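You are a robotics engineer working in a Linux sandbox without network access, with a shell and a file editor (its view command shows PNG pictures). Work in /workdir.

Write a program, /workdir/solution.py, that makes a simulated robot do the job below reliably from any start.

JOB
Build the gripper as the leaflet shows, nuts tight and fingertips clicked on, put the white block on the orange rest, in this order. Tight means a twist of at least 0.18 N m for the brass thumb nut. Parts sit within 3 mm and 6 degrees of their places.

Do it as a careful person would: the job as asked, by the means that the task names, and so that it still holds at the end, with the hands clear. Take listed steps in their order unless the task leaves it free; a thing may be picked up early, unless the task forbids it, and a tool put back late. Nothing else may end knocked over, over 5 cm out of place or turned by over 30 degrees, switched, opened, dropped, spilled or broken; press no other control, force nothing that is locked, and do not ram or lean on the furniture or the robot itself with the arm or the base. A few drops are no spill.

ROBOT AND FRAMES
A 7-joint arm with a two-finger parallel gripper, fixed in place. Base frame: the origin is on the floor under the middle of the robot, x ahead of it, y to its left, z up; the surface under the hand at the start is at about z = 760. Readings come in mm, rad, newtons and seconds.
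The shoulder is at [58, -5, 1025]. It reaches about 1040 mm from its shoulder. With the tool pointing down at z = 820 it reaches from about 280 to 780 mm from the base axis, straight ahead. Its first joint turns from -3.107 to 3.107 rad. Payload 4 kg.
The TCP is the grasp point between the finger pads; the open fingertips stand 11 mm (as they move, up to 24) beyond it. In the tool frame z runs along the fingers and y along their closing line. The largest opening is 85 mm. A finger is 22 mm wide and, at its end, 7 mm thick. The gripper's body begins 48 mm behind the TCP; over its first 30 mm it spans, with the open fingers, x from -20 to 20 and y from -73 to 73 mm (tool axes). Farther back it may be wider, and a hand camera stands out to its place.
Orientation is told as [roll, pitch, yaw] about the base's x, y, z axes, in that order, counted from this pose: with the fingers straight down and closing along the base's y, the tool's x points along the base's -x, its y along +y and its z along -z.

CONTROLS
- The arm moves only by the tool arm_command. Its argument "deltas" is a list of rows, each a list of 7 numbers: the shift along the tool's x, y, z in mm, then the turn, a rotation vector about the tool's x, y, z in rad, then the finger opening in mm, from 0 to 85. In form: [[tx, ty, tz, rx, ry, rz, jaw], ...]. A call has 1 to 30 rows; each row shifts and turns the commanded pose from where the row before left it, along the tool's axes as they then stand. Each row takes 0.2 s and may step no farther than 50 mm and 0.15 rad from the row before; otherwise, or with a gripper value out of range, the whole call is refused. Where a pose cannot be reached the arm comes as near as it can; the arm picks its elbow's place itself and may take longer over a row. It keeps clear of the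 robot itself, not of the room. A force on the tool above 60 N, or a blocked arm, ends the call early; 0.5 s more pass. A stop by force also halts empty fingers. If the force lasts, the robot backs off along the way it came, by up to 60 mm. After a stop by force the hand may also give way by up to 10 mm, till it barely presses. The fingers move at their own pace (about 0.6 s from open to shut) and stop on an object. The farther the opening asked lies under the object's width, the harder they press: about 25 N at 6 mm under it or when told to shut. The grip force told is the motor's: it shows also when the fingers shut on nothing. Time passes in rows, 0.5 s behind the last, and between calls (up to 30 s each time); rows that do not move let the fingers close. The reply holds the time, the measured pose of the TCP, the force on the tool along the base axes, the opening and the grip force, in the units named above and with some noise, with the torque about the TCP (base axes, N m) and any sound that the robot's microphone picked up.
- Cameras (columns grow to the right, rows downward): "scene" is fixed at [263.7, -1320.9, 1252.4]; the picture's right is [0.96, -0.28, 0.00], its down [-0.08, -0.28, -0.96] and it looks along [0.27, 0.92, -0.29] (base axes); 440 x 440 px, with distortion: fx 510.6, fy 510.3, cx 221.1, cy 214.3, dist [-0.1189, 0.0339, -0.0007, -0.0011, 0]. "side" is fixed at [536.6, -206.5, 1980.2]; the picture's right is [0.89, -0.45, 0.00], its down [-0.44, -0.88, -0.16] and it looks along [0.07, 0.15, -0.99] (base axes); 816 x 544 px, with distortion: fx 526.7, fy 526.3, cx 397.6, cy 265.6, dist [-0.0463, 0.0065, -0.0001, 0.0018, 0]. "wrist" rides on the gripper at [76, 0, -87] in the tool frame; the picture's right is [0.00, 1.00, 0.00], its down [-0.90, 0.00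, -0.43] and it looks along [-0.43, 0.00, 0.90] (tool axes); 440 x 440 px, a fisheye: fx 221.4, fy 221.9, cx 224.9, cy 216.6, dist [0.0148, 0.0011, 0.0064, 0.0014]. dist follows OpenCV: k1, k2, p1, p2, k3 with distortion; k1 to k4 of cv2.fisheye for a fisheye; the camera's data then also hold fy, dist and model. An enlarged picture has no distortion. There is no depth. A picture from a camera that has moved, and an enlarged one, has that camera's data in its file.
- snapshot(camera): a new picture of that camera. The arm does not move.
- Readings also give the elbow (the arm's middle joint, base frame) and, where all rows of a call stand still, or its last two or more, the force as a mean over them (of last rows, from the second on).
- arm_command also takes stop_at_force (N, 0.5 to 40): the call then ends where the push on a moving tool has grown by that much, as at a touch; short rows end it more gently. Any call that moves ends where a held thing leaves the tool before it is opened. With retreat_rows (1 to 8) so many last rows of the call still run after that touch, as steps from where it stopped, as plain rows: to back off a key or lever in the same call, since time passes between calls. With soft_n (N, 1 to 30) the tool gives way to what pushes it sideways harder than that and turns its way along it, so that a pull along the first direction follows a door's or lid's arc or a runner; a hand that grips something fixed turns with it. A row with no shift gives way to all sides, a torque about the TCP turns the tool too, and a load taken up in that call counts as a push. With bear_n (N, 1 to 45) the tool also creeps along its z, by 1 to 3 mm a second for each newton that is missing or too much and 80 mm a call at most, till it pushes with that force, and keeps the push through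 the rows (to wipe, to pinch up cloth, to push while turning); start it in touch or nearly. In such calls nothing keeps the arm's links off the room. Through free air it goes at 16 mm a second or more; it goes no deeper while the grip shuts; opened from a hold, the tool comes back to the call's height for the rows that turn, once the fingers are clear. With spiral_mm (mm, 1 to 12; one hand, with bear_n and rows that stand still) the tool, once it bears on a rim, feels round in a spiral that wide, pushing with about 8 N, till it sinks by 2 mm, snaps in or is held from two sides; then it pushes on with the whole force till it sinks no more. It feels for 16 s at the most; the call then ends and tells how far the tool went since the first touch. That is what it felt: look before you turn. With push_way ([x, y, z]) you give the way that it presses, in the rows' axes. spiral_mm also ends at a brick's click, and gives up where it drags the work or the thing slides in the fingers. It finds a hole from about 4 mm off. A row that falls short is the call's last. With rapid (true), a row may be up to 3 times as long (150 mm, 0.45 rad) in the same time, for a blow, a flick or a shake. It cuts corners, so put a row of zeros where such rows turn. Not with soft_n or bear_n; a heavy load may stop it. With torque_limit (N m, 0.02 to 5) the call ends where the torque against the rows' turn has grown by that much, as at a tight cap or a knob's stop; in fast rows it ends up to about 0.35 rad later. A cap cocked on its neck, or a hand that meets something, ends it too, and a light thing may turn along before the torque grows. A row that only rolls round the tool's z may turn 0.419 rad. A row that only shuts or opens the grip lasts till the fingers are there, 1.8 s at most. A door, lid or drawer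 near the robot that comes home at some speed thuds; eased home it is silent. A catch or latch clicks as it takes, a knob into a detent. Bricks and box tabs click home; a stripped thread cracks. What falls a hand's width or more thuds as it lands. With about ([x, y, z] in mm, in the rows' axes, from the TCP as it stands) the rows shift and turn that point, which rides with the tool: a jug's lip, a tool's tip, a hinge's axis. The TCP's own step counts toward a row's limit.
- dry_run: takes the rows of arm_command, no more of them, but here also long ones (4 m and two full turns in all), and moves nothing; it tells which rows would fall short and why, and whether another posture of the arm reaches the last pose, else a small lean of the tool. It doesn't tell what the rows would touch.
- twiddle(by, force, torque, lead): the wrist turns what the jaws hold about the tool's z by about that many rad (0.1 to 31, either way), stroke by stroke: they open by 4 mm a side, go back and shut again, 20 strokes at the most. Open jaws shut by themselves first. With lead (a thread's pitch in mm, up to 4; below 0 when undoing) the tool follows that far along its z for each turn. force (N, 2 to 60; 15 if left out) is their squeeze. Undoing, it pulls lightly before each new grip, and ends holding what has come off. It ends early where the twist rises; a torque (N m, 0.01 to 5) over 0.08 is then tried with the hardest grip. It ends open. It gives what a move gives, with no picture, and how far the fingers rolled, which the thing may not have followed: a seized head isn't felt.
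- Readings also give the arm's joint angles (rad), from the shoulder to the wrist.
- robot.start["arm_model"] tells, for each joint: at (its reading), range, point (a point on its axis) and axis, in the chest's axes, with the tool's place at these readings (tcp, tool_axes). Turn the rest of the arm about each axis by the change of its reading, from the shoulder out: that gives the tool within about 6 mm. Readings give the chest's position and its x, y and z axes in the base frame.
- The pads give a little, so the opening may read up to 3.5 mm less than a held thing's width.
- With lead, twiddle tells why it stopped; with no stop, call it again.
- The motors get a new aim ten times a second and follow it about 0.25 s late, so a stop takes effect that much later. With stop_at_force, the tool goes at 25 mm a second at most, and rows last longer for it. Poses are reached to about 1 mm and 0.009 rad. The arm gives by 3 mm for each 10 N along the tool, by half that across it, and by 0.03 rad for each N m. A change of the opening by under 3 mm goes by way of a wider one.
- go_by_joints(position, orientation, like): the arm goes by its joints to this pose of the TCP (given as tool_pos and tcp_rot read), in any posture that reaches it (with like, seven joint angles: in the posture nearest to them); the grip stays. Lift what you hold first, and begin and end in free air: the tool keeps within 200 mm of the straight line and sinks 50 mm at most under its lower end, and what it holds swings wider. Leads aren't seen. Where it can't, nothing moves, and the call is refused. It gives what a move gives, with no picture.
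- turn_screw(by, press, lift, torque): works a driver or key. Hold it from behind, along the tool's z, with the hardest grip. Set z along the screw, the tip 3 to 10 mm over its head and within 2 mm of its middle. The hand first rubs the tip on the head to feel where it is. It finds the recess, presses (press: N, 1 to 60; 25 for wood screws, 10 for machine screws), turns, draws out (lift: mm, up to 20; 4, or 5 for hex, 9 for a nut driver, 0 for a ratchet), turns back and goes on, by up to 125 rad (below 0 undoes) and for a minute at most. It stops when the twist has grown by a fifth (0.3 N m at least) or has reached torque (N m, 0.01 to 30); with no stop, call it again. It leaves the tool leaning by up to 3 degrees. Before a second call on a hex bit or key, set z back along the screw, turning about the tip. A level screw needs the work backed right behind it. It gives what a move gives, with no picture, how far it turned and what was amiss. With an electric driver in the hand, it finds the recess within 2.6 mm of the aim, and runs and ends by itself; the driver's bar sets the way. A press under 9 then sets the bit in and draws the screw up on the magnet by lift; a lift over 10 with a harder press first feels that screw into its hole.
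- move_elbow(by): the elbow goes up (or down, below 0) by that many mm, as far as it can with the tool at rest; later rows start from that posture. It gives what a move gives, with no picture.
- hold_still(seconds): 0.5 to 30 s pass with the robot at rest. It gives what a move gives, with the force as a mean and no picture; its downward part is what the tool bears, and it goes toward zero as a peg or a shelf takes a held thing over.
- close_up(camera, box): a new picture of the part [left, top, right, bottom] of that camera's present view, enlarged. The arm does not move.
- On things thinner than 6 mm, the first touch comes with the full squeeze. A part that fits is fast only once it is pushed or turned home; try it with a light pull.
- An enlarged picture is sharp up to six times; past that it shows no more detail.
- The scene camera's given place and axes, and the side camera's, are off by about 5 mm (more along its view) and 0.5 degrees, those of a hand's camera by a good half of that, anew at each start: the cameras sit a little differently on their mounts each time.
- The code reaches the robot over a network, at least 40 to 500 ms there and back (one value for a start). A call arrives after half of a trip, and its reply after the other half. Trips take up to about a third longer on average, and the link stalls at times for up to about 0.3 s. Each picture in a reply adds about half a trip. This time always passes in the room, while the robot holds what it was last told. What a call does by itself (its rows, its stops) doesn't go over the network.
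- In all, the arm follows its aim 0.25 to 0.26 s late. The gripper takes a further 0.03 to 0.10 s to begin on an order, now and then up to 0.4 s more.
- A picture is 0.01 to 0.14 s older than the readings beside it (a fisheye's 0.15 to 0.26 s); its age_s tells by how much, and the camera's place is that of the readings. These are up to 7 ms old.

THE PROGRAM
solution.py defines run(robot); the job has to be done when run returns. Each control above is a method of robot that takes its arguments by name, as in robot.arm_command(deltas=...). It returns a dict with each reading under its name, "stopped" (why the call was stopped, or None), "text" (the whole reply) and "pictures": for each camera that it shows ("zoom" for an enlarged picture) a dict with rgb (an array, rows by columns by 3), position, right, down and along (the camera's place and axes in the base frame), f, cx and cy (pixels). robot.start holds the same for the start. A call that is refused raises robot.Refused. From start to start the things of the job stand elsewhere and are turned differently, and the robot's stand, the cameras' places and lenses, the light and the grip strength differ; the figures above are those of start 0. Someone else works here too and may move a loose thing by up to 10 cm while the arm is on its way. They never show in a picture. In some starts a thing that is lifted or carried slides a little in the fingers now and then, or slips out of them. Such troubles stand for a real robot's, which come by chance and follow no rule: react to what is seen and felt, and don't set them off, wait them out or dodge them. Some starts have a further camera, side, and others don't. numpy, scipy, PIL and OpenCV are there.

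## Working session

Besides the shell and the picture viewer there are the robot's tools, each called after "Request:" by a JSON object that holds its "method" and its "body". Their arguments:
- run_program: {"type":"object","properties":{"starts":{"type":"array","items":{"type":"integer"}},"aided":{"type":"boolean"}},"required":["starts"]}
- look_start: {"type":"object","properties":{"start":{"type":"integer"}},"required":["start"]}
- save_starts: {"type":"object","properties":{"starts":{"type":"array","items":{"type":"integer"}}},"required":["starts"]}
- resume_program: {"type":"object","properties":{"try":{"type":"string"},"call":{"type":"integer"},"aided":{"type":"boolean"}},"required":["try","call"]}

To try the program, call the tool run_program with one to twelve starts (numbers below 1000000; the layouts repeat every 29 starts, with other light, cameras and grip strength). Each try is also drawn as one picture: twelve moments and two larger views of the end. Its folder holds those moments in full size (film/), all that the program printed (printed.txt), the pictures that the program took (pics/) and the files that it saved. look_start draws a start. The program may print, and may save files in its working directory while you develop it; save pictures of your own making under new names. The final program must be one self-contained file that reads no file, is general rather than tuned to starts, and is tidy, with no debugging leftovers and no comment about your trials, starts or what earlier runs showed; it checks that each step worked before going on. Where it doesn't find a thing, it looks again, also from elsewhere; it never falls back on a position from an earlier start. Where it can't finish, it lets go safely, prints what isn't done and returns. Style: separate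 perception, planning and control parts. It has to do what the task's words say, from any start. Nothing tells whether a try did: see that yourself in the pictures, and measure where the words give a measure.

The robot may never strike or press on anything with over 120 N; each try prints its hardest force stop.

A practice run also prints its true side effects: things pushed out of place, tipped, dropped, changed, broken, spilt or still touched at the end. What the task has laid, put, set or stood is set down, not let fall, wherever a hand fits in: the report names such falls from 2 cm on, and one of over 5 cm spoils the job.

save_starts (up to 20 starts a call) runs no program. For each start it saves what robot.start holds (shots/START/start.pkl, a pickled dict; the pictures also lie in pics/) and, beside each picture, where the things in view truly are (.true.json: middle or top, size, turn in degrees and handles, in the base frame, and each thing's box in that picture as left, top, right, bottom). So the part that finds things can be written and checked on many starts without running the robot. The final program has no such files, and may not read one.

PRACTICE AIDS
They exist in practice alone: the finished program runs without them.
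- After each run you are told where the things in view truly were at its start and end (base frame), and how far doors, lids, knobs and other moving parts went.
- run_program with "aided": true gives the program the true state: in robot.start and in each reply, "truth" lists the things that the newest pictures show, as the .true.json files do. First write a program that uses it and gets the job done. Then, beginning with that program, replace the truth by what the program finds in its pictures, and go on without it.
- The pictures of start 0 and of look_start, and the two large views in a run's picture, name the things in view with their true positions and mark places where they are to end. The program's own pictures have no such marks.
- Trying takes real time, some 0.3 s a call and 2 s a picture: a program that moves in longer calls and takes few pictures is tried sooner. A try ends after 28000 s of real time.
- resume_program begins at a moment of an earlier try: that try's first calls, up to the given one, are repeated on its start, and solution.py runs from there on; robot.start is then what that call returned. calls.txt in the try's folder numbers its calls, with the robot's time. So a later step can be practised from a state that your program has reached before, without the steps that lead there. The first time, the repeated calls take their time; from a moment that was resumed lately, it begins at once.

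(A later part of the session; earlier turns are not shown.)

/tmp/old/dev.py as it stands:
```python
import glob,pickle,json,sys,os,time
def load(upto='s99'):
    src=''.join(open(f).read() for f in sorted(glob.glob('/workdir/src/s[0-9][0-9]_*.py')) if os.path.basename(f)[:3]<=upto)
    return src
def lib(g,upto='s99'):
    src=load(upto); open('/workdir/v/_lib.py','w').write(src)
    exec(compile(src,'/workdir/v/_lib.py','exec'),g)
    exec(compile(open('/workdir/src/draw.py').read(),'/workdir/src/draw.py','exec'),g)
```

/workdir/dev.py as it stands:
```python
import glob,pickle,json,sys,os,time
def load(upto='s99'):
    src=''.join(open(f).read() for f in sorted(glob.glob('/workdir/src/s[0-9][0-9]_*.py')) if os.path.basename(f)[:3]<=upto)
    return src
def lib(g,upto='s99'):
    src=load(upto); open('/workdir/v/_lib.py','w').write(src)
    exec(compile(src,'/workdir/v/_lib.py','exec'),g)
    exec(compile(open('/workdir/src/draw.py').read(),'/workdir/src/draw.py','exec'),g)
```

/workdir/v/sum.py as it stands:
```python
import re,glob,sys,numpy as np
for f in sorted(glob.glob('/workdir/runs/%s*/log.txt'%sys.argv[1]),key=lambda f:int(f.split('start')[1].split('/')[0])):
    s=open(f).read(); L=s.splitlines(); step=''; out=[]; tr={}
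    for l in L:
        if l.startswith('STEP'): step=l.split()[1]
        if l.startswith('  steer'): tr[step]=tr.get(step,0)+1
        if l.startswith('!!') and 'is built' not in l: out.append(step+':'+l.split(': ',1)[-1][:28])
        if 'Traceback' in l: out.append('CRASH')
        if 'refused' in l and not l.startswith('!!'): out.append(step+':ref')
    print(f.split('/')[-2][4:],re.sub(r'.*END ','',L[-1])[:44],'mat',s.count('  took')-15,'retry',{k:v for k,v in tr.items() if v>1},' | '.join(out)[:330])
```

Request:
{"method": "run_program", "body": {"starts": [112,113,114,115,116,117,118,119,120,121,122,123]}}

```text
start 112: the program ran to its end; ended at 2107 s after 855 calls; force stops 0; side effects: none; picture: runs/032_start112/film.png
truly, at the start (base frame, mm): gripper jig middle [415.0, 90.0, 802.0], turned -90.0 degrees; gripper servo middle [395.0, 427.0, 793.0], turned 44.0 degrees; gear arm middle [501.0, 520.0, 770.0], turned 111.0 degrees; finger link middle [385.0, 506.0, 780.0], turned 120.0 degrees; gripper finger middle [447.0, -161.0, 778.0], turned -90.0 degrees; nylon spacer middle [314.0, -37.0, 770.0], turned 136.0 degrees; gear arm middle [261.0, 455.0, 777.0], turned -118.0 degrees; finger link middle [408.0, 608.0, 775.0], turned 165.0 degrees; gripper finger middle [373.0, -161.0, 778.0], turned -90.0 degrees; nylon spacer middle [505.0, -142.0, 768.0], turned -91.0 degrees; gear cover middle [283.0, -281.0, 774.0], turned -103.0 degrees; fingertip middle [402.0, -369.0, 775.0], turned 63.0 degrees; brass thumb nut middle [269.0, 183.0, 767.0], turned -133.0 degrees; fingertip middle [502.0, -323.0, 769.0], turned -89.0 degrees; brass thumb nut middle [491.0, 373.0, 777.0], turned -1.0 degrees; white block middle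 [677.0, 229.0, 883.0]
truly, at the end (base frame, mm): gripper jig middle [415.0, 90.0, 802.0], turned -90.0 degrees; gripper servo middle [433.0, 173.0, 797.0], turned -90.0 degrees; gear arm middle [445.0, 145.0, 822.0], turned -51.0 degrees; finger link middle [389.0, 110.0, 823.0], turned -129.0 degrees; gripper finger middle [456.0, 71.0, 829.0], turned -90.0 degrees; nylon spacer middle [378.0, 210.0, 810.0], turned -153.0 degrees; gear arm middle [386.0, 146.0, 823.0], turned -129.0 degrees; finger link middle [442.0, 109.0, 823.0], turned -50.0 degrees; gripper finger middle [374.0, 72.0, 829.0], turned -90.0 degrees; nylon spacer middle [452.0, 212.0, 810.0], turned -125.0 degrees; gear cover middle [415.0, 172.0, 824.0], turned -90.0 degrees; fingertip middle [386.0, 33.0, 837.0], turned -90.0 degrees; brass thumb nut middle [452.0, 211.0, 836.0], turned -67.0 degrees; fingertip middle [443.0, 33.0, 837.0], turned -90.0 degrees; brass thumb nut middle [378.0, 211.0, 836.0], turned -75.0 degrees; white block middle [415.0, 7.0, 836.0]
The gripper is built and the block is on its rest.

start 113: the program ran to its end; ended at 1783 s after 768 calls; force stops 0; side effects: none; picture: runs/032_start113/film.png
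truly, at the start (base frame, mm): gripper jig middle [429.0, 134.0, 802.0], turned -88.0 degrees; gripper servo middle [628.0, 549.0, 770.0], turned 118.0 degrees; gear arm middle [546.0, 445.0, 780.0], turned -30.0 degrees; finger link middle [449.0, 451.0, 780.0], turned -149.0 degrees; gripper finger middle [547.0, -111.0, 778.0], turned -90.0 degrees; nylon spacer middle [352.0, -167.0, 770.0], turned 177.0 degrees; gear arm middle [577.0, 114.0, 770.0], turned -68.0 degrees; finger link middle [468.0, 527.0, 780.0], turned 56.0 degrees; gripper finger middle [473.0, -111.0, 778.0], turned -90.0 degrees; nylon spacer middle [562.0, -218.0, 780.0], turned -144.0 degrees; gear cover middle [431.0, -271.0, 774.0], turned 89.0 degrees; fingertip middle [400.0, -113.0, 778.0], turned 120.0 degrees; brass thumb nut middle [569.0, 220.0, 767.0], turned -86.0 degrees; fingertip middle [567.0, -4.0, 769.0], turned 62.0 degrees; brass thumb nut middle [540.0, 601.0, 770.0], turned 167.0 degrees; white block middle [776.0, 267.0, 883.0]
truly, at the end (base frame, mm): gripper jig middle [429.0, 134.0, 802.0], turned -88.0 degrees; gripper servo middle [445.0, 217.0, 797.0], turned -88.0 degrees; gear arm middle [458.0, 190.0, 822.0], turned -49.0 degrees; finger link middle [456.0, 154.0, 823.0], turned -48.0 degrees; gripper finger middle [471.0, 116.0, 829.0], turned -88.0 degrees; nylon spacer middle [463.0, 256.0, 810.0], turned 53.0 degrees; gear arm middle [398.0, 188.0, 823.0], turned -127.0 degrees; finger link middle [402.0, 153.0, 823.0], turned -128.0 degrees; gripper finger middle [390.0, 114.0, 829.0], turned -88.0 degrees; nylon spacer middle [389.0, 254.0, 810.0], turned -44.0 degrees; gear cover middle [428.0, 216.0, 824.0], turned -88.0 degrees; fingertip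 middle [403.0, 75.0, 837.0], turned -88.0 degrees; brass thumb nut middle [463.0, 256.0, 836.0], turned -159.0 degrees; fingertip middle [461.0, 77.0, 838.0], turned 91.0 degrees; brass thumb nut middle [389.0, 254.0, 836.0], turned 170.0 degrees; white block middle [432.0, 51.0, 836.0]
The gripper is built and the block is on its rest.

start 114: the program ran to its end; ended at 1827 s after 734 calls; force stops 0; side effects: none; picture: runs/032_start114/film.png
truly, at the start (base frame, mm): gripper jig middle [474.0, 195.0, 802.0], turned -91.0 degrees; gripper servo middle [482.0, 606.0, 793.0], turned -172.0 degrees; gear arm middle [518.0, 463.0, 780.0], turned -136.0 degrees; finger link middle [302.0, 421.0, 770.0], turned 68.0 degrees; gripper finger middle [505.0, -39.0, 778.0], turned 115.0 degrees; nylon spacer middle [520.0, -310.0, 770.0], turned -114.0 degrees; gear arm middle [540.0, 554.0, 780.0], turned -4.0 degrees; finger link middle [383.0, 549.0, 780.0], turned 179.0 degrees; gripper finger middle [433.0, -45.0, 778.0], turned -88.0 degrees; nylon spacer middle [302.0, -178.0, 770.0], turned 96.0 degrees; gear cover middle [392.0, -168.0, 774.0], turned 92.0 degrees; fingertip middle [378.0, -281.0, 769.0], turned 105.0 degrees; brass thumb nut middle [508.0, 377.0, 777.0], turned 166.0 degrees; fingertip middle [324.0, 186.0, 769.0], turned -179.0 degrees; brass thumb nut middle [294.0, 317.0, 767.0], turned 40.0 degrees; white block middle [741.0, 344.0, 883.0]
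truly, at the end (base frame, mm): gripper jig middle [474.0, 195.0, 802.0], turned -91.0 degrees; gripper servo middle [494.0, 278.0, 797.0], turned -91.0 degrees; gear arm middle [505.0, 250.0, 822.0], turned -51.0 degrees; finger link middle [501.0, 215.0, 823.0], turned -51.0 degrees; gripper finger middle [515.0, 176.0, 829.0], turned -90.0 degrees; nylon spacer middle [440.0, 317.0, 810.0], turned 125.0 degrees; gear arm middle [445.0, 251.0, 823.0], turned -132.0 degrees; finger link middle [448.0, 215.0, 823.0], turned -131.0 degrees; gripper finger middle [432.0, 178.0, 829.0], turned -90.0 degrees; nylon spacer middle [514.0, 315.0, 810.0], turned 133.0 degrees; gear cover middle [477.0, 277.0, 824.0], turned -91.0 degrees; fingertip middle [444.0, 139.0, 837.0], turned -91.0 degrees; brass thumb nut middle [440.0, 317.0, 836.0], turned -81.0 degrees; fingertip middle [502.0, 138.0, 837.0], turned -91.0 degrees; brass thumb nut middle [514.0, 315.0, 836.0], turned -50.0 degrees; white block middle [474.0, 113.0, 836.0]
The gripper is built and the block is on its rest.

start 115: the program ran to its end; ended at 1885 s after 806 calls; force stops 0; side effects: none; picture: runs/032_start115/film.png
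truly, at the start (base frame, mm): gripper jig middle [503.0, 93.0, 802.0], turned -88.0 degrees; gripper servo middle [539.0, 583.0, 783.0], turned 132.0 degrees; gear arm middle [584.0, 379.0, 781.0], turned -156.0 degrees; finger link middle [390.0, 507.0, 780.0], turned 24.0 degrees; gripper finger middle [536.0, -179.0, 778.0], turned -86.0 degrees; nylon spacer middle [470.0, -420.0, 770.0], turned 41.0 degrees; gear arm middle [373.0, 157.0, 770.0], turned -92.0 degrees; finger link middle [403.0, 572.0, 770.0], turned -50.0 degrees; gripper finger middle [364.0, -337.0, 773.0], turned -94.0 degrees; nylon spacer middle [574.0, -76.0, 770.0], turned -87.0 degrees; gear cover middle [497.0, -317.0, 774.0], turned -150.0 degrees; fingertip middle [401.0, -127.0, 778.0], turned -162.0 degrees; brass thumb nut middle [480.0, 374.0, 777.0], turned 27.0 degrees; fingertip middle [381.0, -23.0, 769.0], turned 152.0 degrees; brass thumb nut middle [599.0, 500.0, 767.0], turned -139.0 degrees; white block middle [737.0, 236.0, 883.0]
truly, at the end (base frame, mm): gripper jig middle [503.0, 93.0, 802.0], turned -88.0 degrees; gripper servo middle [518.0, 176.0, 797.0], turned -87.0 degrees; gear arm middle [531.0, 149.0, 822.0], turned -48.0 degrees; finger link middle [476.0, 112.0, 823.0], turned -129.0 degrees; gripper finger middle [545.0, 75.0, 829.0], turned -88.0 degrees; nylon spacer middle [536.0, 215.0, 810.0], turned -50.0 degrees; gear arm middle [472.0, 148.0, 823.0], turned -128.0 degrees; finger link middle [529.0, 113.0, 823.0], turned -48.0 degrees; gripper finger middle [463.0, 74.0, 829.0], turned -88.0 degrees; nylon spacer middle [461.0, 212.0, 810.0], turned 46.0 degrees; gear cover middle [501.0, 175.0, 824.0], turned -88.0 degrees; fingertip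 middle [476.0, 36.0, 837.0], turned -88.0 degrees; brass thumb nut middle [462.0, 212.0, 836.0], turned 144.0 degrees; fingertip middle [535.0, 36.0, 838.0], turned 92.0 degrees; brass thumb nut middle [536.0, 215.0, 836.0], turned 157.0 degrees; white block middle [506.0, 11.0, 836.0]
The gripper is built and the block is on its rest.

start 116: the program ran to its end; ended at 2364 s after 1069 calls; force stops 0; side effects: none; picture: runs/032_start116/film.png
truly, at the start (base frame, mm): gripper jig middle [498.0, 33.0, 802.0], turned -89.0 degrees; gripper servo middle [429.0, 505.0, 789.0], turned 96.0 degrees; gear arm middle [628.0, 506.0, 777.0], turned -131.0 degrees; finger link middle [503.0, 425.0, 780.0], turned 46.0 degrees; gripper finger middle [597.0, -211.0, 778.0], turned -90.0 degrees; nylon spacer middle [662.0, -366.0, 768.0], turned -95.0 degrees; gear arm middle [565.0, 304.0, 780.0], turned -1.0 degrees; finger link middle [519.0, 514.0, 770.0], turned -170.0 degrees; gripper finger middle [392.0, -240.0, 768.0], turned -102.0 degrees; nylon spacer middle [493.0, -329.0, 780.0], turned 179.0 degrees; gear cover middle [586.0, -502.0, 764.0], turned 168.0 degrees; fingertip middle [458.0, -428.0, 769.0], turned -36.0 degrees; brass thumb nut middle [432.0, 378.0, 777.0], turned 23.0 degrees; fingertip middle [571.0, -339.0, 778.0], turned -175.0 degrees; brass thumb nut middle [643.0, 238.0, 772.0], turned -123.0 degrees; white block middle [797.0, 169.0, 883.0]
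truly, at the end (base frame, mm): gripper jig middle [497.0, 33.0, 802.0], turned -89.0 degrees; gripper servo middle [514.0, 116.0, 797.0], turned -89.0 degrees; gear arm middle [526.0, 89.0, 822.0], turned -49.0 degrees; finger link middle [470.0, 52.0, 823.0], turned -129.0 degrees; gripper finger middle [539.0, 15.0, 829.0], turned -89.0 degrees; nylon spacer middle [532.0, 155.0, 810.0], turned 8.0 degrees; gear arm middle [466.0, 88.0, 823.0], turned -129.0 degrees; finger link middle [524.0, 53.0, 823.0], turned -49.0 degrees; gripper finger middle [457.0, 14.0, 829.0], turned -88.0 degrees; nylon spacer middle [458.0, 153.0, 810.0], turned 116.0 degrees; gear cover middle [496.0, 115.0, 824.0], turned -89.0 degrees; fingertip middle [528.0, -24.0, 837.0], turned -89.0 degrees; brass thumb nut middle [532.0, 154.0, 836.0], turned 165.0 degrees; fingertip middle [470.0, -24.0, 837.0], turned -89.0 degrees; brass thumb nut middle [458.0, 153.0, 836.0], turned 99.0 degrees; white block middle [500.0, -48.0, 836.0]
The gripper is built and the block is on its rest.

start 117: the program ran to its end; ended at 2017 s after 967 calls; force stops 0; side effects: none; picture: runs/032_start117/film.png
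truly, at the start (base frame, mm): gripper jig middle [465.0, 40.0, 802.0], turned -90.0 degrees; gripper servo middle [380.0, 522.0, 783.0], turned 126.0 degrees; gear arm middle [498.0, 242.0, 780.0], turned 74.0 degrees; finger link middle [316.0, 506.0, 770.0], turned 53.0 degrees; gripper finger middle [506.0, -227.0, 778.0], turned -88.0 degrees; nylon spacer middle [406.0, -242.0, 780.0], turned 20.0 degrees; gear arm middle [353.0, 318.0, 780.0], turned 36.0 degrees; finger link middle [397.0, 415.0, 780.0], turned 138.0 degrees; gripper finger middle [363.0, -327.0, 778.0], turned -8.0 degrees; nylon spacer middle [303.0, -406.0, 770.0], turned 75.0 degrees; gear cover middle [435.0, -434.0, 773.0], turned 86.0 degrees; fingertip middle [529.0, -404.0, 778.0], turned 82.0 degrees; brass thumb nut middle [348.0, 26.0, 767.0], turned 10.0 degrees; fingertip middle [455.0, -202.0, 778.0], turned 87.0 degrees; brass thumb nut middle [459.0, 511.0, 767.0], turned 179.0 degrees; white block middle [695.0, 179.0, 883.0]
truly, at the end (base frame, mm): gripper jig middle [458.0, -18.0, 802.0], turned -74.0 degrees; gripper servo middle [453.0, 66.0, 797.0], turned -74.0 degrees; gear arm middle [472.0, 43.0, 822.0], turned -34.0 degrees; finger link middle [479.0, 9.0, 823.0], turned -33.0 degrees; gripper finger middle [454.0, -11.0, 810.0], turned -158.0 degrees; nylon spacer middle [389.0, 87.0, 810.0], turned -20.0 degrees; gear arm middle [414.0, 26.0, 823.0], turned -113.0 degrees; finger link middle [427.0, -6.0, 823.0], turned -114.0 degrees; gripper finger middle [442.0, -56.0, 829.0], turned 85.0 degrees; nylon spacer middle [459.0, 109.0, 810.0], turned -157.0 degrees; gear cover middle [435.0, 60.0, 824.0], turned -74.0 degrees; fingertip middle [434.0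, -16.0, 838.0], turned -93.0 degrees; brass thumb nut middle [389.0, 88.0, 836.0], turned 102.0 degrees; fingertip middle [439.0, 294.0, 778.0], turned 0.0 degrees; brass thumb nut middle [460.0, 108.0, 836.0], turned -26.0 degrees; white block middle [465.0, -44.0, 836.0]
The gripper is built and the block is on its rest.

start 118: the program ran to its end; ended at 1597 s after 657 calls; force stops 0; side effects: none; picture: runs/032_start118/film.png
truly, at the start (base frame, mm): gripper jig middle [394.0, 45.0, 802.0], turned -106.0 degrees; gripper servo middle [500.0, 363.0, 793.0], turned 174.0 degrees; gear arm middle [448.0, 526.0, 770.0], turned 21.0 degrees; finger link middle [547.0, 495.0, 770.0], turned 117.0 degrees; gripper finger middle [497.0, -211.0, 778.0], turned -90.0 degrees; nylon spacer middle [397.0, -463.0, 770.0], turned -52.0 degrees; gear arm middle [537.0, 286.0, 780.0], turned -40.0 degrees; finger link middle [436.0, 307.0, 780.0], turned 52.0 degrees; gripper finger middle [423.0, -211.0, 778.0], turned -90.0 degrees; nylon spacer middle [445.0, -432.0, 770.0], turned 67.0 degrees; gear cover middle [378.0, -332.0, 774.0], turned 90.0 degrees; fingertip middle [525.0, -398.0, 778.0], turned 137.0 degrees; brass thumb nut middle [545.0, 408.0, 771.0], turned 111.0 degrees; fingertip middle [540.0, -97.0, 769.0], turned 86.0 degrees; brass thumb nut middle [315.0, 269.0, 771.0], turned 48.0 degrees; white block middle [708.0, 186.0, 883.0]
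truly, at the end (base frame, mm): gripper jig middle [394.0, 45.0, 802.0], turned -106.0 degrees; gripper servo middle [434.0, 119.0, 797.0], turned -106.0 degrees; gear arm middle [438.0, 90.0, 822.0], turned -66.0 degrees; finger link middle [374.0, 72.0, 823.0], turned -147.0 degrees; gripper finger middle [428.0, 16.0, 829.0], turned -106.0 degrees; nylon spacer middle [462.0, 151.0, 810.0], turned 152.0 degrees; gear arm middle [381.0, 107.0, 823.0], turned -147.0 degrees; finger link middle [425.0, 57.0, 823.0], turned -66.0 degrees; gripper finger middle [349.0, 39.0, 829.0], turned -105.0 degrees; nylon spacer middle [392.0, 172.0, 810.0], turned 137.0 degrees; gear cover middle [417.0, 124.0, 824.0], turned -106.0 degrees; fingertip middle [351.0, -2.0, 837.0], turned 74.0 degrees; brass thumb nut middle [463.0, 151.0, 836.0], turned -54.0 degrees; fingertip middle [406.0, -18.0, 837.0], turned -106.0 degrees; brass thumb nut middle [392.0, 171.0, 836.0], turned -88.0 degrees; white block middle [372.0, -34.0, 836.0]
The gripper is built and the block is on its rest.

start 119: the program ran to its end; ended at 1849 s after 739 calls; force stops 0; side effects: none; picture: runs/032_start119/film.png
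truly, at the start (base frame, mm): gripper jig middle [425.0, 147.0, 802.0], turned -88.0 degrees; gripper servo middle [343.0, 630.0, 783.0], turned 65.0 degrees; gear arm middle [451.0, 397.0, 780.0], turned -51.0 degrees; finger link middle [486.0, 611.0, 770.0], turned 158.0 degrees; gripper finger middle [473.0, -202.0, 778.0], turned 101.0 degrees; nylon spacer middle [500.0, -318.0, 770.0], turned -30.0 degrees; gear arm middle [294.0, 332.0, 780.0], turned 91.0 degrees; finger link middle [402.0, 327.0, 780.0], turned -167.0 degrees; gripper finger middle [364.0, -55.0, 778.0], turned -177.0 degrees; nylon spacer middle [355.0, -343.0, 770.0], turned 20.0 degrees; gear cover middle [318.0, -205.0, 774.0], turned -66.0 degrees; fingertip middle [396.0, -341.0, 769.0], turned 143.0 degrees; brass thumb nut middle [290.0, 603.0, 769.0], turned -31.0 degrees; fingertip middle [306.0, 139.0, 769.0], turned 119.0 degrees; brass thumb nut middle [291.0, 515.0, 777.0], turned 72.0 degrees; white block middle [653.0, 282.0, 883.0]
truly, at the end (base frame, mm): gripper jig middle [425.0, 147.0, 802.0], turned -88.0 degrees; gripper servo middle [440.0, 230.0, 797.0], turned -89.0 degrees; gear arm middle [453.0, 203.0, 822.0], turned -47.0 degrees; finger link middle [451.0, 168.0, 823.0], turned -48.0 degrees; gripper finger middle [467.0, 130.0, 829.0], turned -88.0 degrees; nylon spacer middle [383.0, 267.0, 810.0], turned 125.0 degrees; gear arm middle [392.0, 201.0, 823.0], turned -129.0 degrees; finger link middle [397.0, 166.0, 823.0], turned -129.0 degrees; gripper finger middle [384.0, 128.0, 829.0], turned -87.0 degrees; nylon spacer middle [458.0, 269.0, 810.0], turned -65.0 degrees; gear cover middle [421.0, 230.0, 824.0], turned -88.0 degrees; fingertip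 middle [456.0, 91.0, 837.0], turned -88.0 degrees; brass thumb nut middle [457.0, 269.0, 836.0], turned 178.0 degrees; fingertip middle [398.0, 90.0, 837.0], turned 92.0 degrees; brass thumb nut middle [383.0, 266.0, 836.0], turned 157.0 degrees; white block middle [428.0, 65.0, 836.0]
The gripper is built and the block is on its rest.

start 120: the program ran to its end; ended at 1435 s after 629 calls; force stops 0; side effects: none; picture: runs/032_start120/film.png
truly, at the start (base frame, mm): gripper jig middle [496.0, 100.0, 802.0], turned -91.0 degrees; gripper servo middle [462.0, 580.0, 783.0], turned 75.0 degrees; gear arm middle [561.0, 401.0, 780.0], turned -77.0 degrees; finger link middle [458.0, 430.0, 780.0], turned 33.0 degrees; gripper finger middle [579.0, -139.0, 778.0], turned 86.0 degrees; nylon spacer middle [573.0, -381.0, 770.0], turned 12.0 degrees; gear arm middle [417.0, 335.0, 780.0], turned -65.0 degrees; finger link middle [564.0, 299.0, 780.0], turned -171.0 degrees; gripper finger middle [414.0, -114.0, 778.0], turned 38.0 degrees; nylon spacer middle [543.0, -267.0, 780.0], turned 67.0 degrees; gear cover middle [398.0, -374.0, 770.0], turned -173.0 degrees; fingertip middle [508.0, -379.0, 771.0], turned 9.0 degrees; brass thumb nut middle [584.0, 496.0, 777.0], turned -161.0 degrees; fingertip middle [549.0, -421.0, 769.0], turned 85.0 degrees; brass thumb nut middle [358.0, 106.0, 767.0], turned -9.0 degrees; white block middle [754.0, 226.0, 883.0]
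truly, at the end (base frame, mm): gripper jig middle [496.0, 100.0, 802.0], turned -91.0 degrees; gripper servo middle [515.0, 182.0, 797.0], turned -90.0 degrees; gear arm middle [526.0, 154.0, 822.0], turned -52.0 degrees; finger link middle [469.0, 121.0, 823.0], turned -131.0 degrees; gripper finger middle [535.0, 80.0, 829.0], turned -91.0 degrees; nylon spacer middle [534.0, 220.0, 810.0], turned -142.0 degrees; gear arm middle [467.0, 156.0, 823.0], turned -131.0 degrees; finger link middle [523.0, 119.0, 823.0], turned -52.0 degrees; gripper finger middle [454.0, 82.0, 829.0], turned -92.0 degrees; nylon spacer middle [461.0, 222.0, 810.0], turned -141.0 degrees; gear cover middle [497.0, 182.0, 824.0], turned -91.0 degrees; fingertip middle [465.0, 43.0, 837.0], turned 89.0 degrees; brass thumb nut middle [535.0, 220.0, 836.0], turned 68.0 degrees; fingertip middle [522.0, 42.0, 837.0], turned -91.0 degrees; brass thumb nut middle [461.0, 222.0, 836.0], turned 50.0 degrees; white block middle [494.0, 18.0, 836.0]
The gripper is built and the block is on its rest.

start 121: the program ran to its end; ended at 1540 s after 668 calls; force stops 0; side effects: none; picture: runs/032_start121/film.png
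truly, at the start (base frame, mm): gripper jig middle [333.0, -268.0, 802.0], turned -134.0 degrees; gripper servo middle [608.0, 22.0, 793.0], turned 142.0 degrees; gear arm middle [535.0, -69.0, 780.0], turned -118.0 degrees; finger link middle [596.0, -117.0, 776.0], turned 98.0 degrees; gripper finger middle [109.0, -425.0, 778.0], turned -70.0 degrees; nylon spacer middle [33.0, -670.0, 770.0], turned 169.0 degrees; gear arm middle [709.0, 37.0, 770.0], turned 154.0 degrees; finger link middle [596.0, 143.0, 770.0], turned 10.0 degrees; gripper finger middle [-21.0, -404.0, 774.0], turned -136.0 degrees; nylon spacer middle [129.0, -566.0, 780.0], turned 153.0 degrees; gear cover middle [-90.0, -542.0, 770.0], turned 163.0 degrees; fingertip middle [266.0, -156.0, 769.0], turned 125.0 degrees; brass thumb nut middle [147.0, -211.0, 767.0], turned 69.0 degrees; fingertip middle [89.0, -279.0, 769.0], turned -87.0 degrees; brass thumb nut middle [544.0, -163.0, 773.0], turned -131.0 degrees; white block middle [573.0, -321.0, 883.0]
truly, at the end (base frame, mm): gripper jig middle [333.0, -268.0, 802.0], turned -134.0 degrees; gripper servo middle [404.0, -220.0, 797.0], turned -135.0 degrees; gear arm middle [393.0, -247.0, 822.0], turned -95.0 degrees; finger link middle [366.0, -271.0, 823.0], turned -94.0 degrees; gripper finger middle [350.0, -309.0, 829.0], turned -133.0 degrees; nylon spacer middle [391.0, -156.0, 810.0], turned -25.0 degrees; gear arm middle [350.0, -207.0, 823.0], turned -174.0 degrees; finger link middle [328.0, -235.0, 823.0], turned -173.0 degrees; gripper finger middle [291.0, -252.0, 829.0], turned -134.0 degrees; nylon spacer middle [445.0, -207.0, 810.0], turned 49.0 degrees; gear cover middle [391.0, -209.0, 824.0], turned -134.0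 degrees; fingertip middle [273.0, -289.0, 837.0], turned 46.0 degrees; brass thumb nut middle [444.0, -206.0, 836.0], turned -133.0 degrees; fingertip middle [315.0, -329.0, 837.0], turned -134.0 degrees; brass thumb nut middle [391.0, -155.0, 836.0], turned 95.0 degrees; white block middle [277.0, -327.0, 836.0]
The gripper is built and the block is on its rest.

start 122: the program ran to its end; ended at 2040 s after 874 calls; force stops 0; side effects: none; picture: runs/032_start122/film.png
truly, at the start (base frame, mm): gripper jig middle [515.0, 140.0, 802.0], turned -90.0 degrees; gripper servo middle [635.0, 533.0, 770.0], turned 98.0 degrees; gear arm middle [600.0, 390.0, 777.0], turned 135.0 degrees; finger link middle [369.0, 553.0, 779.0], turned -25.0 degrees; gripper finger middle [362.0, -56.0, 774.0], turned 110.0 degrees; nylon spacer middle [572.0, -353.0, 770.0], turned 65.0 degrees; gear arm middle [487.0, 513.0, 780.0], turned 95.0 degrees; finger link middle [404.0, 288.0, 770.0], turned -113.0 degrees; gripper finger middle [489.0, -326.0, 768.0], turned 168.0 degrees; nylon spacer middle [456.0, -156.0, 780.0], turned -162.0 degrees; gear cover middle [428.0, -232.0, 774.0], turned 90.0 degrees; fingertip middle [507.0, -230.0, 778.0], turned 83.0 degrees; brass thumb nut middle [490.0, 385.0, 777.0], turned 44.0 degrees; fingertip middle [389.0, 40.0, 769.0], turned -120.0 degrees; brass thumb nut middle [592.0, 604.0, 767.0], turned 63.0 degrees; white block middle [752.0, 274.0, 883.0]
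truly, at the end (base frame, mm): gripper jig middle [515.0, 140.0, 802.0], turned -90.0 degrees; gripper servo middle [533.0, 223.0, 797.0], turned -91.0 degrees; gear arm middle [544.0, 196.0, 822.0], turned -50.0 degrees; finger link middle [541.0, 160.0, 823.0], turned -50.0 degrees; gripper finger middle [555.0, 123.0, 829.0], turned -90.0 degrees; nylon spacer middle [553.0, 261.0, 810.0], turned -119.0 degrees; gear arm middle [485.0, 196.0, 823.0], turned -131.0 degrees; finger link middle [488.0, 161.0, 823.0], turned -131.0 degrees; gripper finger middle [473.0, 123.0, 829.0], turned -89.0 degrees; nylon spacer middle [477.0, 261.0, 810.0], turned 117.0 degrees; gear cover middle [515.0, 223.0, 824.0], turned -90.0 degrees; fingertip middle [543.0, 84.0, 837.0], turned 89.0 degrees; brass thumb nut middle [552.0, 261.0, 836.0], turned 171.0 degrees; fingertip middle [486.0, 84.0, 837.0], turned 90.0 degrees; brass thumb nut middle [478.0, 261.0, 836.0], turned -75.0 degrees; white block middle [516.0, 58.0, 836.0]
The gripper is built and the block is on its rest.

start 123: the program ran to its end; ended at 1673 s after 718 calls; force stops 0; side effects: none; picture: runs/032_start123/film.png
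truly, at the start (base frame, mm): gripper jig middle [416.0, 140.0, 802.0], turned -90.0 degrees; gripper servo middle [379.0, 524.0, 793.0], turned -14.0 degrees; gear arm middle [508.0, 602.0, 776.0], turned 15.0 degrees; finger link middle [253.0, 349.0, 770.0], turned 67.0 degrees; gripper finger middle [454.0, -104.0, 778.0], turned -94.0 degrees; nylon spacer middle [305.0, -140.0, 780.0], turned 12.0 degrees; gear arm middle [361.0, 409.0, 780.0], turned -93.0 degrees; finger link middle [289.0, 541.0, 780.0], turned 111.0 degrees; gripper finger middle [500.0, -243.0, 776.0], turned -165.0 degrees; nylon spacer middle [403.0, -141.0, 780.0], turned 110.0 degrees; gear cover middle [343.0, -399.0, 764.0], turned -22.0 degrees; fingertip middle [310.0, 122.0, 769.0], turned -166.0 degrees; brass thumb nut middle [493.0, 360.0, 772.0], turned -5.0 degrees; fingertip middle [313.0, -192.0, 778.0], turned 35.0 degrees; brass thumb nut middle [495.0, 542.0, 770.0], turned -79.0 degrees; white block middle [672.0, 285.0, 883.0]
truly, at the end (base frame, mm): gripper jig middle [416.0, 140.0, 802.0], turned -90.0 degrees; gripper servo middle [434.0, 223.0, 797.0], turned -90.0 degrees; gear arm middle [446.0, 196.0, 822.0], turned -51.0 degrees; finger link middle [443.0, 160.0, 823.0], turned -50.0 degrees; gripper finger middle [457.0, 123.0, 829.0], turned -89.0 degrees; nylon spacer middle [379.0, 261.0, 810.0], turned 114.0 degrees; gear arm middle [387.0, 196.0, 823.0], turned -130.0 degrees; finger link middle [390.0, 160.0, 823.0], turned -130.0 degrees; gripper finger middle [376.0, 123.0, 829.0], turned -90.0 degrees; nylon spacer middle [454.0, 261.0, 810.0], turned 0.0 degrees; gear cover middle [417.0, 222.0, 824.0], turned -90.0 degrees; fingertip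 middle [445.0, 83.0, 837.0], turned -90.0 degrees; brass thumb nut middle [453.0, 261.0, 836.0], turned -60.0 degrees; fingertip middle [388.0, 84.0, 837.0], turned 90.0 degrees; brass thumb nut middle [379.0, 261.0, 836.0], turned -121.0 degrees; white block middle [417.0, 58.0, 836.0]
The gripper is built and the block is on its rest.
```

```bash
cd /workdir; python v/sum.py 032; sed -n '/^STEP 11/,$p' runs/032_start117/log.txt | cut -c1-190 | head -150
```

```text
start112 call 855 clock 2107 real 4014 cpu 232 mat 6 retry {} :ref | :ref | 2:a move ended early (stopped  | 3:a move ended early (stopped  | 7:it is no longer where it was | 13:it slipped out of the finger | 13:a move ended early (stopped 
start113 call 768 clock 1783 real 3551 cpu 195 mat 4 retry {} 5:a move ended early (stopped  | 10:it is no longer where it was | 11:it slipped out of the finger | 11:a move ended early (stopped 
start114 call 734 clock 1826 real 3715 cpu 236 mat 2 retry {} 2:a move ended early (stopped  | 4:a move ended early (stopped 
start115 call 806 clock 1885 real 3799 cpu 204 mat 2 retry {'5': 2} 3:it is no longer where it was | 9:the fingers did not get a go
start116 call 1069 clock 2364 real 4517 cpu 396 mat 7 retry {'13': 2} 0:no servo was found. | 0:it is no longer where it was | 0:the fingers did not get a go | 3:a move ended early (stopped  | 3:ref | 5:a move ended early (stopped  | 14:a move ended early (stopped 
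start117 call 967 clock 2017 real 4317 cpu 233 mat 5 retry {'13': 5} 3:it is no longer where it was | 13:it did not click. | 13:a move ended early (stopped  | 13:it did not click. | 13:it did not click. | 13:it did not click. | 14:the fingers did not get a go
start118 call 657 clock 1597 real 3462 cpu 166 mat 2 retry {} :ref | :ref
start119 call 739 clock 1848 real 3587 cpu 221 mat 1 retry {} 
start120 call 629 clock 1434 real 3127 cpu 147 mat 1 retry {} 
start121 call 668 clock 1540 real 3357 cpu 165 mat 1 retry {'3': 2} 
start122 call 874 clock 2040 real 3955 cpu 260 mat 5 retry {} 3:it slipped out of the finger | 3:a move ended early (stopped  | 4:it slipped out of the finger | 4:a move ended early (stopped  | 8:a move ended early (stopped  | 8:it slipped out of the finger | 8:a move ended early (stopped 
start123 call 718 clock 1673 real 3417 cpu 180 mat 2 retry {} 1:it is no longer where it was | 11:a move ended early (stopped 
STEP 11 thumb nut call 524 clock 1126 real 2311 cpu 162
  id v126 thumb nut g0.70 [ 347.   25.  768.] t0  1s
  to_seat 0.2(g0.0 s0.1 e0.0) w26 o36/32 lean 0/0 0s
  confirm v128 d[ 0.4 -0.  -0. ] r[ 0.   0.  -0.1] 
  took w26.0 g36
  hand v129 g0.74 d [-0.1  0.3  0. ] r [-0.1  0.1 -0. ]  aim d[-0.4 -0.9 -0.2] r[ 0.2 -0.2  0.1]
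  steer [ 0.1 -0.2  0.6]
   #543 arm_com {'stop_at_force': 5} z864.6 F [ 0.3 -0.2  0. ] Tz -0.01 w26.0 g36 stopped in row 13: FORCE 
  slide [ 0.2  0.  -0.3] F [ 0.9  0.1  0.4]
  hand v130 g0.68 d [ 0.1  0.1  0.1] r [-0.   0.1  0. ]  aim d[-0.5 -0.4 -0.2] r[ 0.2 -0.1  0.1]
  inspect v131 g0.72 d[ 0.2 -0.1 -0. ] r[-0.  -0.   3.1] 
  inspect v133 g0.74 d[ 0.1 -0.3  6.4] r[ 0.2  0.2 -4.1] 
   #563 twiddle {'by': 31, 'force': 15, 'torque': 0.25, 'lead': 1.0} z860.2 F [-0.2  0.  -0.1] Tz 0.02 w38.7 g0  {'fingers rolled': 16.406, 'strokes': 6}
   #566 twiddle {'by': 31, 'force': 15, 'torque': 0.25, 'lead': 1.0} z857.5 F [-0.8  0.   0.6] Tz 0.00 w38.7 g0  {'fingers rolled': 15.708, 'strokes': 6}
   #569 twiddle {'by': 31, 'force': 15, 'torque': 0.25, 'lead': 1.0} z857.0 F [ 0.   0.2 -0.5] Tz 0.01 w39.1 g0 the twist at the wrist rose to the torque asked for {'fingers rolled': 5.725, 
  inspect v135 g0.68 d[-0.2 -0.6 -0. ] r[ 0.   0.  -6.7] 
STEP 12 fingertip call 577 clock 1381 real 2915 cpu 169
  inspect v137 g0.74 d[ 0.7 -0.5  0. ] r[-0. -0. -0.] 
  id v139 fingertip g0.63 [ 454. -203.  779.] t0  1s
  to_seat 0.0(g0.0 s0.0 e0.0) w22 o33/29 lean 0/0 0s
  confirm v141 d[-0.1 -0.5  0. ] r[-0.  -0.  -0.2] 
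  took w22.1 g36
  hand v142 g0.73 d [ 0.5  0.2  0.4] r [ 0.  -0.2  0.2]  aim d[ 1.  -0.3 -0.4] r[ 0.  -0.1 -0.1]
  steer [ 0.3  0.3  0.1]
   #604 arm_com {'stop_at_force': 5} z865.1 F [-0.7 -0.2 -0.2] Tz 0.02 w22.1 g36 stopped in row 7: FORCE; 
  slide [ 0.9  0.4  0.3] F [-0.3 -0.1 -1. ]
  hand v143 g0.71 d [-0.1 -0.   0.2] r [ 0.1 -0.2 -0.1]  aim d[ 1.1 -0.2  0.1] r[-0.3  0.   0.1]
   #608 arm_com {} z859.6 F [-0.1  0.1  7. ] Tz -0.02 w22.1 g36  {'heard': 'snap'}
  clicked [ 1.2  0.2 -0.3]
  nudge [-0.7  0.3  0.3] F [-0.4 -0.6  0.4]
  inspect v144 g0.68 d[ 1.  -0.4 -0. ] r[-0.  -0.   0.1] 
  to_seat 0.0(g0.0 s0.0 e0.0) w22 o33/29 lean 0/0 0s
STEP 13 fingertip call 618 clock 1450 real 3061 cpu 176
  inspect v146 g0.64 d[ 0.5 -0.7  0. ] r[-0.  -0.   0.2] 
  id v148 fingertip g0.65 [ 528. -405.  779.] t0  2s
  to_seat 0.0(g0.0 s0.0 e0.0) w22 o33/29 lean 0/0 0s
  confirm v150 d[-0.3 -0.3  0. ] r[-0.  -0.   0.6] 
  took w22.3 g36
  hand v151 g0.50 d [-1.3 -0.   0. ] r [ 0.1 -9.4 -0.2]  aim d[ 1.1  0.1 -0.1] r[ 0.1  0.1  0.1]
  steer [ 0.5 -0.4  0.1]
   #646 arm_com {'stop_at_force': 5} z871.3 F [ 0.5 -0.1  1.2] Tz 0.01 w22.3 g36 stopped in row 5: FORCE; 
  slide [-0.2  0.8 -0.2] F [-0.4  3.7  4.2]
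  hand v152 g0.50 d [-0.   0.1 -0.1] r [ 0.  -0.2 -0.1]  aim d[-0.2  0.3 -1.8] r[ 0.1 -0.1 -0.1]
!! Setback in fitting the fingertip: it did not click.
   #661 arm_com {} z872.2 F [ 0.8 -0.6 -0.7] Tz 0.02 w5.0 g0 stopped in row 17: the held thing left the tool; the commanded pose is now the measured one 
!! Setback in fitting the fingertip: a move ended early (stopped in row 17: the held thing left the tool; the commanded pose is now the measured one).
  inspect v154 g0.10 d[ 2.8 -1.4 -0. ] r[-0.  -0.   2.3] 
  onjig v156 fingertip g0.49 [497. -66. 837.] t179 
  inspect v159 g0.19 d[-5.8  0.2 -0. ] r[-0. -0.  2.] 
  id v161 fingertip g0.68 [ 412. -119.  781.] t90  2s
  id v163 fingertip g0.67 [497. -66. 836.] t0  2s
  to_seat 4.6(g0.2 s0.8 e3.6) w30 o41/37 lean 45/45 4s
  to_mat 1.5(g0.2 s0.4 e0.8) w30 o41/37 lean 38/52 1s
  sidestep None
  confirm v165 d[-0.1  0.   0.3] r[ 0.1 -0.9 -0. ] 
  took w29.8 g35
  hand v166 g0.69 d [-0.9 -0.  -0.5] r [ 0.  -0.7 -0.1]  aim d[-0.5 -0.4 -2. ] r[-0.1  0.  -0.3]
   #711 arm_com {'stop_at_force': 3} z806.7 F [ 0.5  0.7  1.2] Tz -0.02 w29.8 g36 stopped in row 5: FORCE; 
  to_seat 0.0(g0.0 s0.0 e0.0) w22 o33/29 lean 0/0 0s
  confirm v167 d[ 0.5  0.3  0. ] r[-0.  -0.   0.1] 
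  took w22.3 g35
  hand v168 g0.77 d [-0.5  0.3 -0.2] r [-0.1  0.1  0.4]  aim d[-0.4 -0.5 -0. ] r[ 0.1 -0.1  0.2]
  steer [ 0.2  0.   0.3]
  slide [ 0.  -0.1 -2.1] F [ 0.1  0.1 -1.2]
  hand v169 g0.77 d [-0.1  0.   0.1] r [-0.   0.1 -0. ]  aim d[-0.5 -0.5  0.1] r[ 0.1  0.1  0. ]
!! Setback in fitting the fingertip: it did not click.
  hand v170 g0.68 d [-0.  -0.   0.1] r [ 0.  -0.1 -0.2]  aim d[ 0.1  0.1  0.5] r[-0.2  0.1 -0. ]
   #740 arm_com {'stop_at_force': 2.5} z808.8 F [ 0.   0.9 -0.2] Tz -0.02 w22.3 g36 stopped in row 3: FORCE; 
  inspect v171 g0.22 d[-7.6  0.3 -0. ] r[-0.  -0.   2.4] 
  id v173 fingertip g0.62 [ 437. -235.  789.] t1  1s
  to_seat 0.0(g0.0 s0.0 e0.0) w22 o33/29 lean 1/0 0s
  confirm v175 d[-0.1 -0.2 -0. ] r[ 0.  -0.   0.7] 
  took w21.8 g35
  hand v176 g0.71 d [ 0.1  0.1  0.5] r [ 0.  -0.4  0.1]  aim d[ 0.5  0.   0.1] r[-0.1  0.2 -0.1]
  steer [-0.1  0.4  0.6]
   #770 arm_com {'stop_at_force': 5} z866.6 F [-0.4 -0.5  0.8] Tz 0.00 w21.8 g36 stopped in row 7: FORCE; 
  slide [ 0.8 -1.5  1.1] F [ 0.7 -0.5  5.7]
  hand v177 g0.72 d [-0.2  0.   0.2] r [ 0.1 -0.2 -0.1]  aim d[ 1.6 -0.3 -3.2] r[ 0.1 -0.4 -0. ]
!! Setback in fitting the fingertip: it did not click.
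  hand v178 g0.68 d [-0.9  0.  -0.1] r [ 0.  -9.9  0.1]  aim d[ 0.3  0.6 -0.3] r[-0.1 -0.3 -0.2]
   #791 arm_com {'stop_at_force': 2.5} z809.1 F [ 0.1  0.8  0.3] Tz -0.01 w21.8 g36 stopped in row 4: FORCE; 
  inspect v179 g0.21 d[-7.3 -0.2 -0. ] r[-0.  -0.   1.8] 
  id v181 fingertip g0.66 [ 439.  293.  787.] t0  2s
  to_seat 0.0(g0.0 s0.0 e0.0) w22 o33/29 lean 0/0 0s
  confirm v183 d[-0.1  0.1 -0. ] r[-0. -0. -0.] 
  took w22.0 g35
  hand v184 g0.72 d [ 0.1  0.2 -0.1] r [ 0.   0.3  0.3]  aim d[ 0.7 -0.1 -0.1] r[ 0.1 -0.  -0.1]
  steer [-0.5 -0.2  1.1]
   #823 arm_com {'stop_at_force': 5} z868.1 F [-0.4  0.4  0.4] Tz 0.01 w22.0 g36 stopped in row 6: FORCE; 
  slide [-0.4 -0.9  2.2] F [-0.4 -1.6  5.1]
  hand v185 g0.70 d [ 0.1  0.1 -0.2] r [ 0.   0.2 -0. ]  aim d[ 0.3 -0.3 -2.2] r[ 0.2  0.2  0.2]
   #834 arm_com {} z863.1 F [ 4.4 -8.  16.9] Tz 0.06 w22.0 g36  {'heard': 'pop'}
!! Setback in fitting the fingertip: it did not click.
  hand v186 g0.65 d [-0.1  0.  -0. ] r [ 0.1 -0.  -0. ]  aim d[-0.5  0.7 -0.7] r[-0.3  0.   0. ]
   #844 arm_com {'stop_at_force': 2.5} z802.5 F [-1.  -0.1 -0.9] Tz -0.01 w22.0 g36 stopped in row 11: FORCE 
  inspect v187 g0.19 d[-7.4 -0.2 -0. ] r[-0. -0.  2.] 
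  id v189 fingertip g0.65 [ 449. -234.  789.] t1  1s
  to_seat 0.0(g0.0 s0.0 e0.0) w22 o33/29 lean 1/0 0s
  confirm v191 d[ 0.   0.4 -0. ] r[ 0.   0.   0.9] 
  took w21.9 g36
  hand v192 g0.72 d [ 0.1  0.2  0.2] r [ 0.  -0.   0.2]  aim d[-0.3 -0.6 -0. ] r[ 0.3  0.  -0.2]
  steer [-0.2 -0.   0.1]
  slide [-0.3  0.5 -0.4] F [-1.   0.5  4. ]
  hand v193 g0.72 d [-0.  0.  0.] r [ 0.1  0.  -0.2]  aim d[-0.1 -1.  -1.2] r[ 0.2 -0.2  0. ]
   #878 arm_com {} z861.8 F [-4.   2.1 25.3] Tz -0.01 w21.9 g36  {'heard': 'snap'}
  clicked [ 0.   0.5  3.3]
  nudge [-1.2 -8.4 -3.3] F [-0.5  0.2 -1. ]
  inspect v194 g0.67 d[ 1.9 -0.8  0.5] r[-0.7  3.  -1.2] 
  to_seat 0.0(g0.0 s0.0 e0.0) w22 o33/29 lean 3/0 0s
  misfit 1.16
  confirm v196 d[ 0.4  0.3  0. ] r[-0.  -0.   0.4] 
  nudge [-0.6  3.9 -0.5] F [ 0.   0.1  0.4]
  inspect v197 g0.65 d[-0.5 -0.5 -0. ] r[ 0.   0.  -0.2] 
  to_seat 0.0(g0.0 s0.0 e0.0) w22 o33/29 lean 3/0 0s
  misfit 0.56
  misfit 0.56
STEP 14 white block call 902 clock 1915 real 4045 cpu 226
  to_seat 0.1(g0.1 s0.0 e0.0) w24 o36/32 lean 0/0 1s
  confirm v199 d[ 0.2 -0.  -0. ] r[-0.  0.  0.] 
!! Setback in fitting the white block: the fingers did not get a good hold of it.
survey v210 fingertip 1.00; link 0.48; spacer 0.69; spacer 0.66; spacer 0.61; spacer 0.50; spacer 0.52; spacer 0.50; spacer 0.48; link 0.37; thumb nut 0.43; servo 0.34; spacer 0.44; spacer 0
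  to_seat 0.1(g0.1 s0.0 e0.0) w24 o36/32 lean 0/0 0s
  confirm v211 d[-0.3 -0.1  0. ] r[ 0.  0.  0.] 
  took w21.2 g8
  hand v212 g0.72 d [ 0.2  0.3 -0.1] r [ 0.1 -0.1  1.2]  aim d[ 0.9  0.4  0.7] r[-0.  -0.   0.1]
  steer [-0.1  0.3 -0.1]
  slide [ 0.3 -0.1 -0.4] F [-1.4  0.2  3. ]
  hand v213 g0.80 d [ 0.2  0.1 -0.2] r [ 0.  -0.2 -0.2]  aim d[ 1.1 -0.  -1.2] r[ 0.1 -0.1  0.2]
  nudge [-0.3  0.2  0.2] F [-0.5  0.8  4.3]
  inspect v214 g0.84 d[ 1.4 -0.1  0. ] r[-0.  -0.   1.3] 
!! The gripper is built and the block is on its rest.
END call 967 clock 2017 real 4317 cpu 233
```

View /workdir/runs/032_start117/film.png

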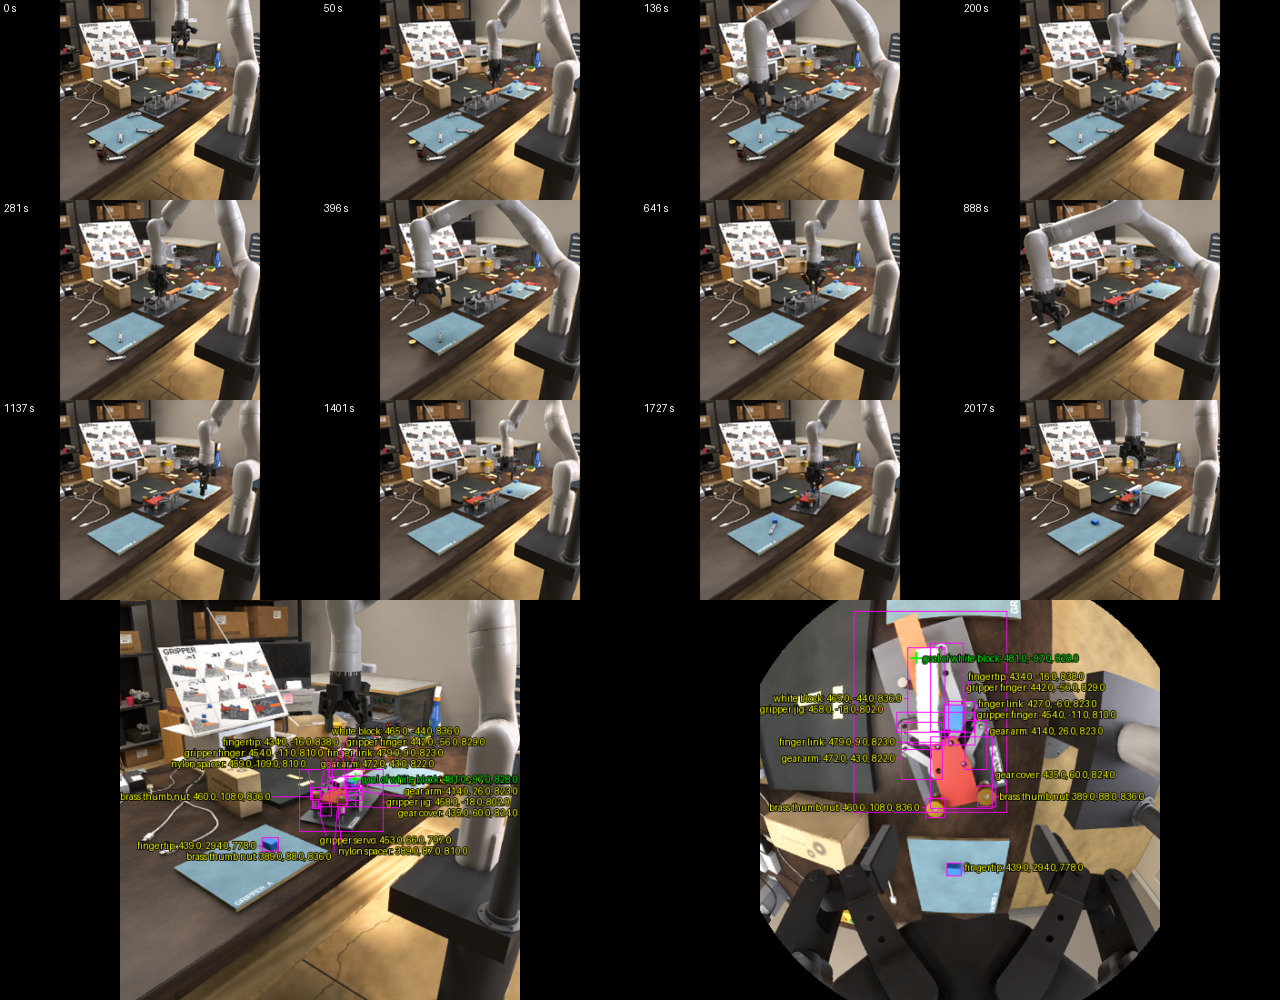

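```bash
cd /workdir && K=0.9 ./py v/vw.py 032_start117 150 151 152 153 154 155 156 157 158; sed -n '640,665p' runs/032_start117/calls.txt | cut -c1-200; awk '$1>=630 && $1<=665' runs/032_start117/aim.txt
```

```text
640 1491.3 s arm_command
641 1491.3 s close_up
642 1495.1 s arm_command
643 1496.0 s arm_command
644 1497.0 s arm_command
645 1498.0 s arm_command
646 1499.5 s arm_command
647 1500.6 s hold_still
648 1501.5 s arm_command
649 1502.3 s arm_command
650 1503.3 s arm_command
651 1504.0 s arm_command
652 1505.0 s arm_command
653 1505.8 s arm_command
654 1506.9 s arm_command
655 1507.0 s close_up
656 1509.8 s arm_command
657 1511.0 s arm_command
658 1512.4 s arm_command
659 1513.8 s arm_command
660 1516.7 s arm_command
661 1520.7 s arm_command
662 1521.7 s hold_still
663 1522.9 s arm_command
664 1526.2 s go_by_joints
665 1527.7 s arm_command
631 go_by  [ 0.1 -0.  -0. ] [ 0.1 -0.1 -0.1]
632 arm_c {'step': 5.0, 'pause': 2, 'stop_at_force': 6} [ 0.8  0.5 -0.7] [ 0.2 -0.  -0.1]
634 arm_c {'step': 2.5, 'stop_at_force': 4} [-0.7 -0.3 -0.6] [ 0.1 -0.   0. ]
635 arm_c  [ 1.2 -0.1  2.7] [ 0.3 -0.   0. ]
636 arm_c  [-0.1 -0.  -0.9] [ 0.2 -0.   0. ]
637 arm_c  [ 0.5  0.5  0.2] [ 0.2 -0.   0. ]
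638 arm_c  [-0.7  0.3  0. ] [ 0.2  0.1  0.1]
639 go_by  [-0.6  0.1 -0.4] [ 0.1  0.   0.1]
640 arm_c {'step': 5.0, 'pause': 2, 'stop_at_force': 6} [-0.1 -0.1  0.2] [ 0.1  0.   0.1]
642 arm_c {'step': 3, 'pause': 1, 'stop_at_force': 5} [-0.2  0.5  0.1] [ 0.2  0.1  0. ]
643 arm_c  [-0.4  0.9  0.3] [ 0.2  0.1  0. ]
644 arm_c  [ 0.   0.4 -0. ] [ 0.2  0.1  0. ]
645 arm_c  [ 0.5  0.   0.1] [ 0.2  0.1  0. ]
647 hold_ {'step': 1.2, 'stop_at_force': 5} [ 0.6  0.2  0. ] [ 0.2  0.1  0. ]
649 arm_c  [ 0.3 -0.   1.2] [ 0.2 -0.   0. ]
651 arm_c  [ 0.3 -0.   2.1] [ 0.2 -0.   0. ]
653 arm_c  [ 0.   0.9  0.3] [ 0.1 -0.1 -0.1]
654 arm_c {'step': 1.2, 'stop_at_force': 5} [-0.2  0.9  1.9] [ 0.2 -0.1 -0.1]
656 arm_c  [ 0.   1.1  4.8] [ 0.3 -0.   0.1]
657 arm_c  [ 0.7  1.1  5.1] [ 0.3 -0.2  0. ]
658 arm_c  [ 1.1  1.1  7.6] [ 0.3 -0.1  0. ]
659 arm_c  [ 1.3  0.7  9.9] [ 0.3 -0.3  0. ]
660 arm_c  [-2.   3.7 -2.7] [-0.1 -0.7 -0.3]
662 hold_  [ 0.  0.  0.] [ 0.  0.  0.]
663 arm_c  [ 0.3  1.1  0.1] [ 0.1  0.   0.1]
664 go_by  [ 0.2  0.   0.5] [ 0.1  0.1 -0.1]
665 arm_c  [ 0.2 -0.1  0.4] [ 0.1 -0.  -0.1]
```

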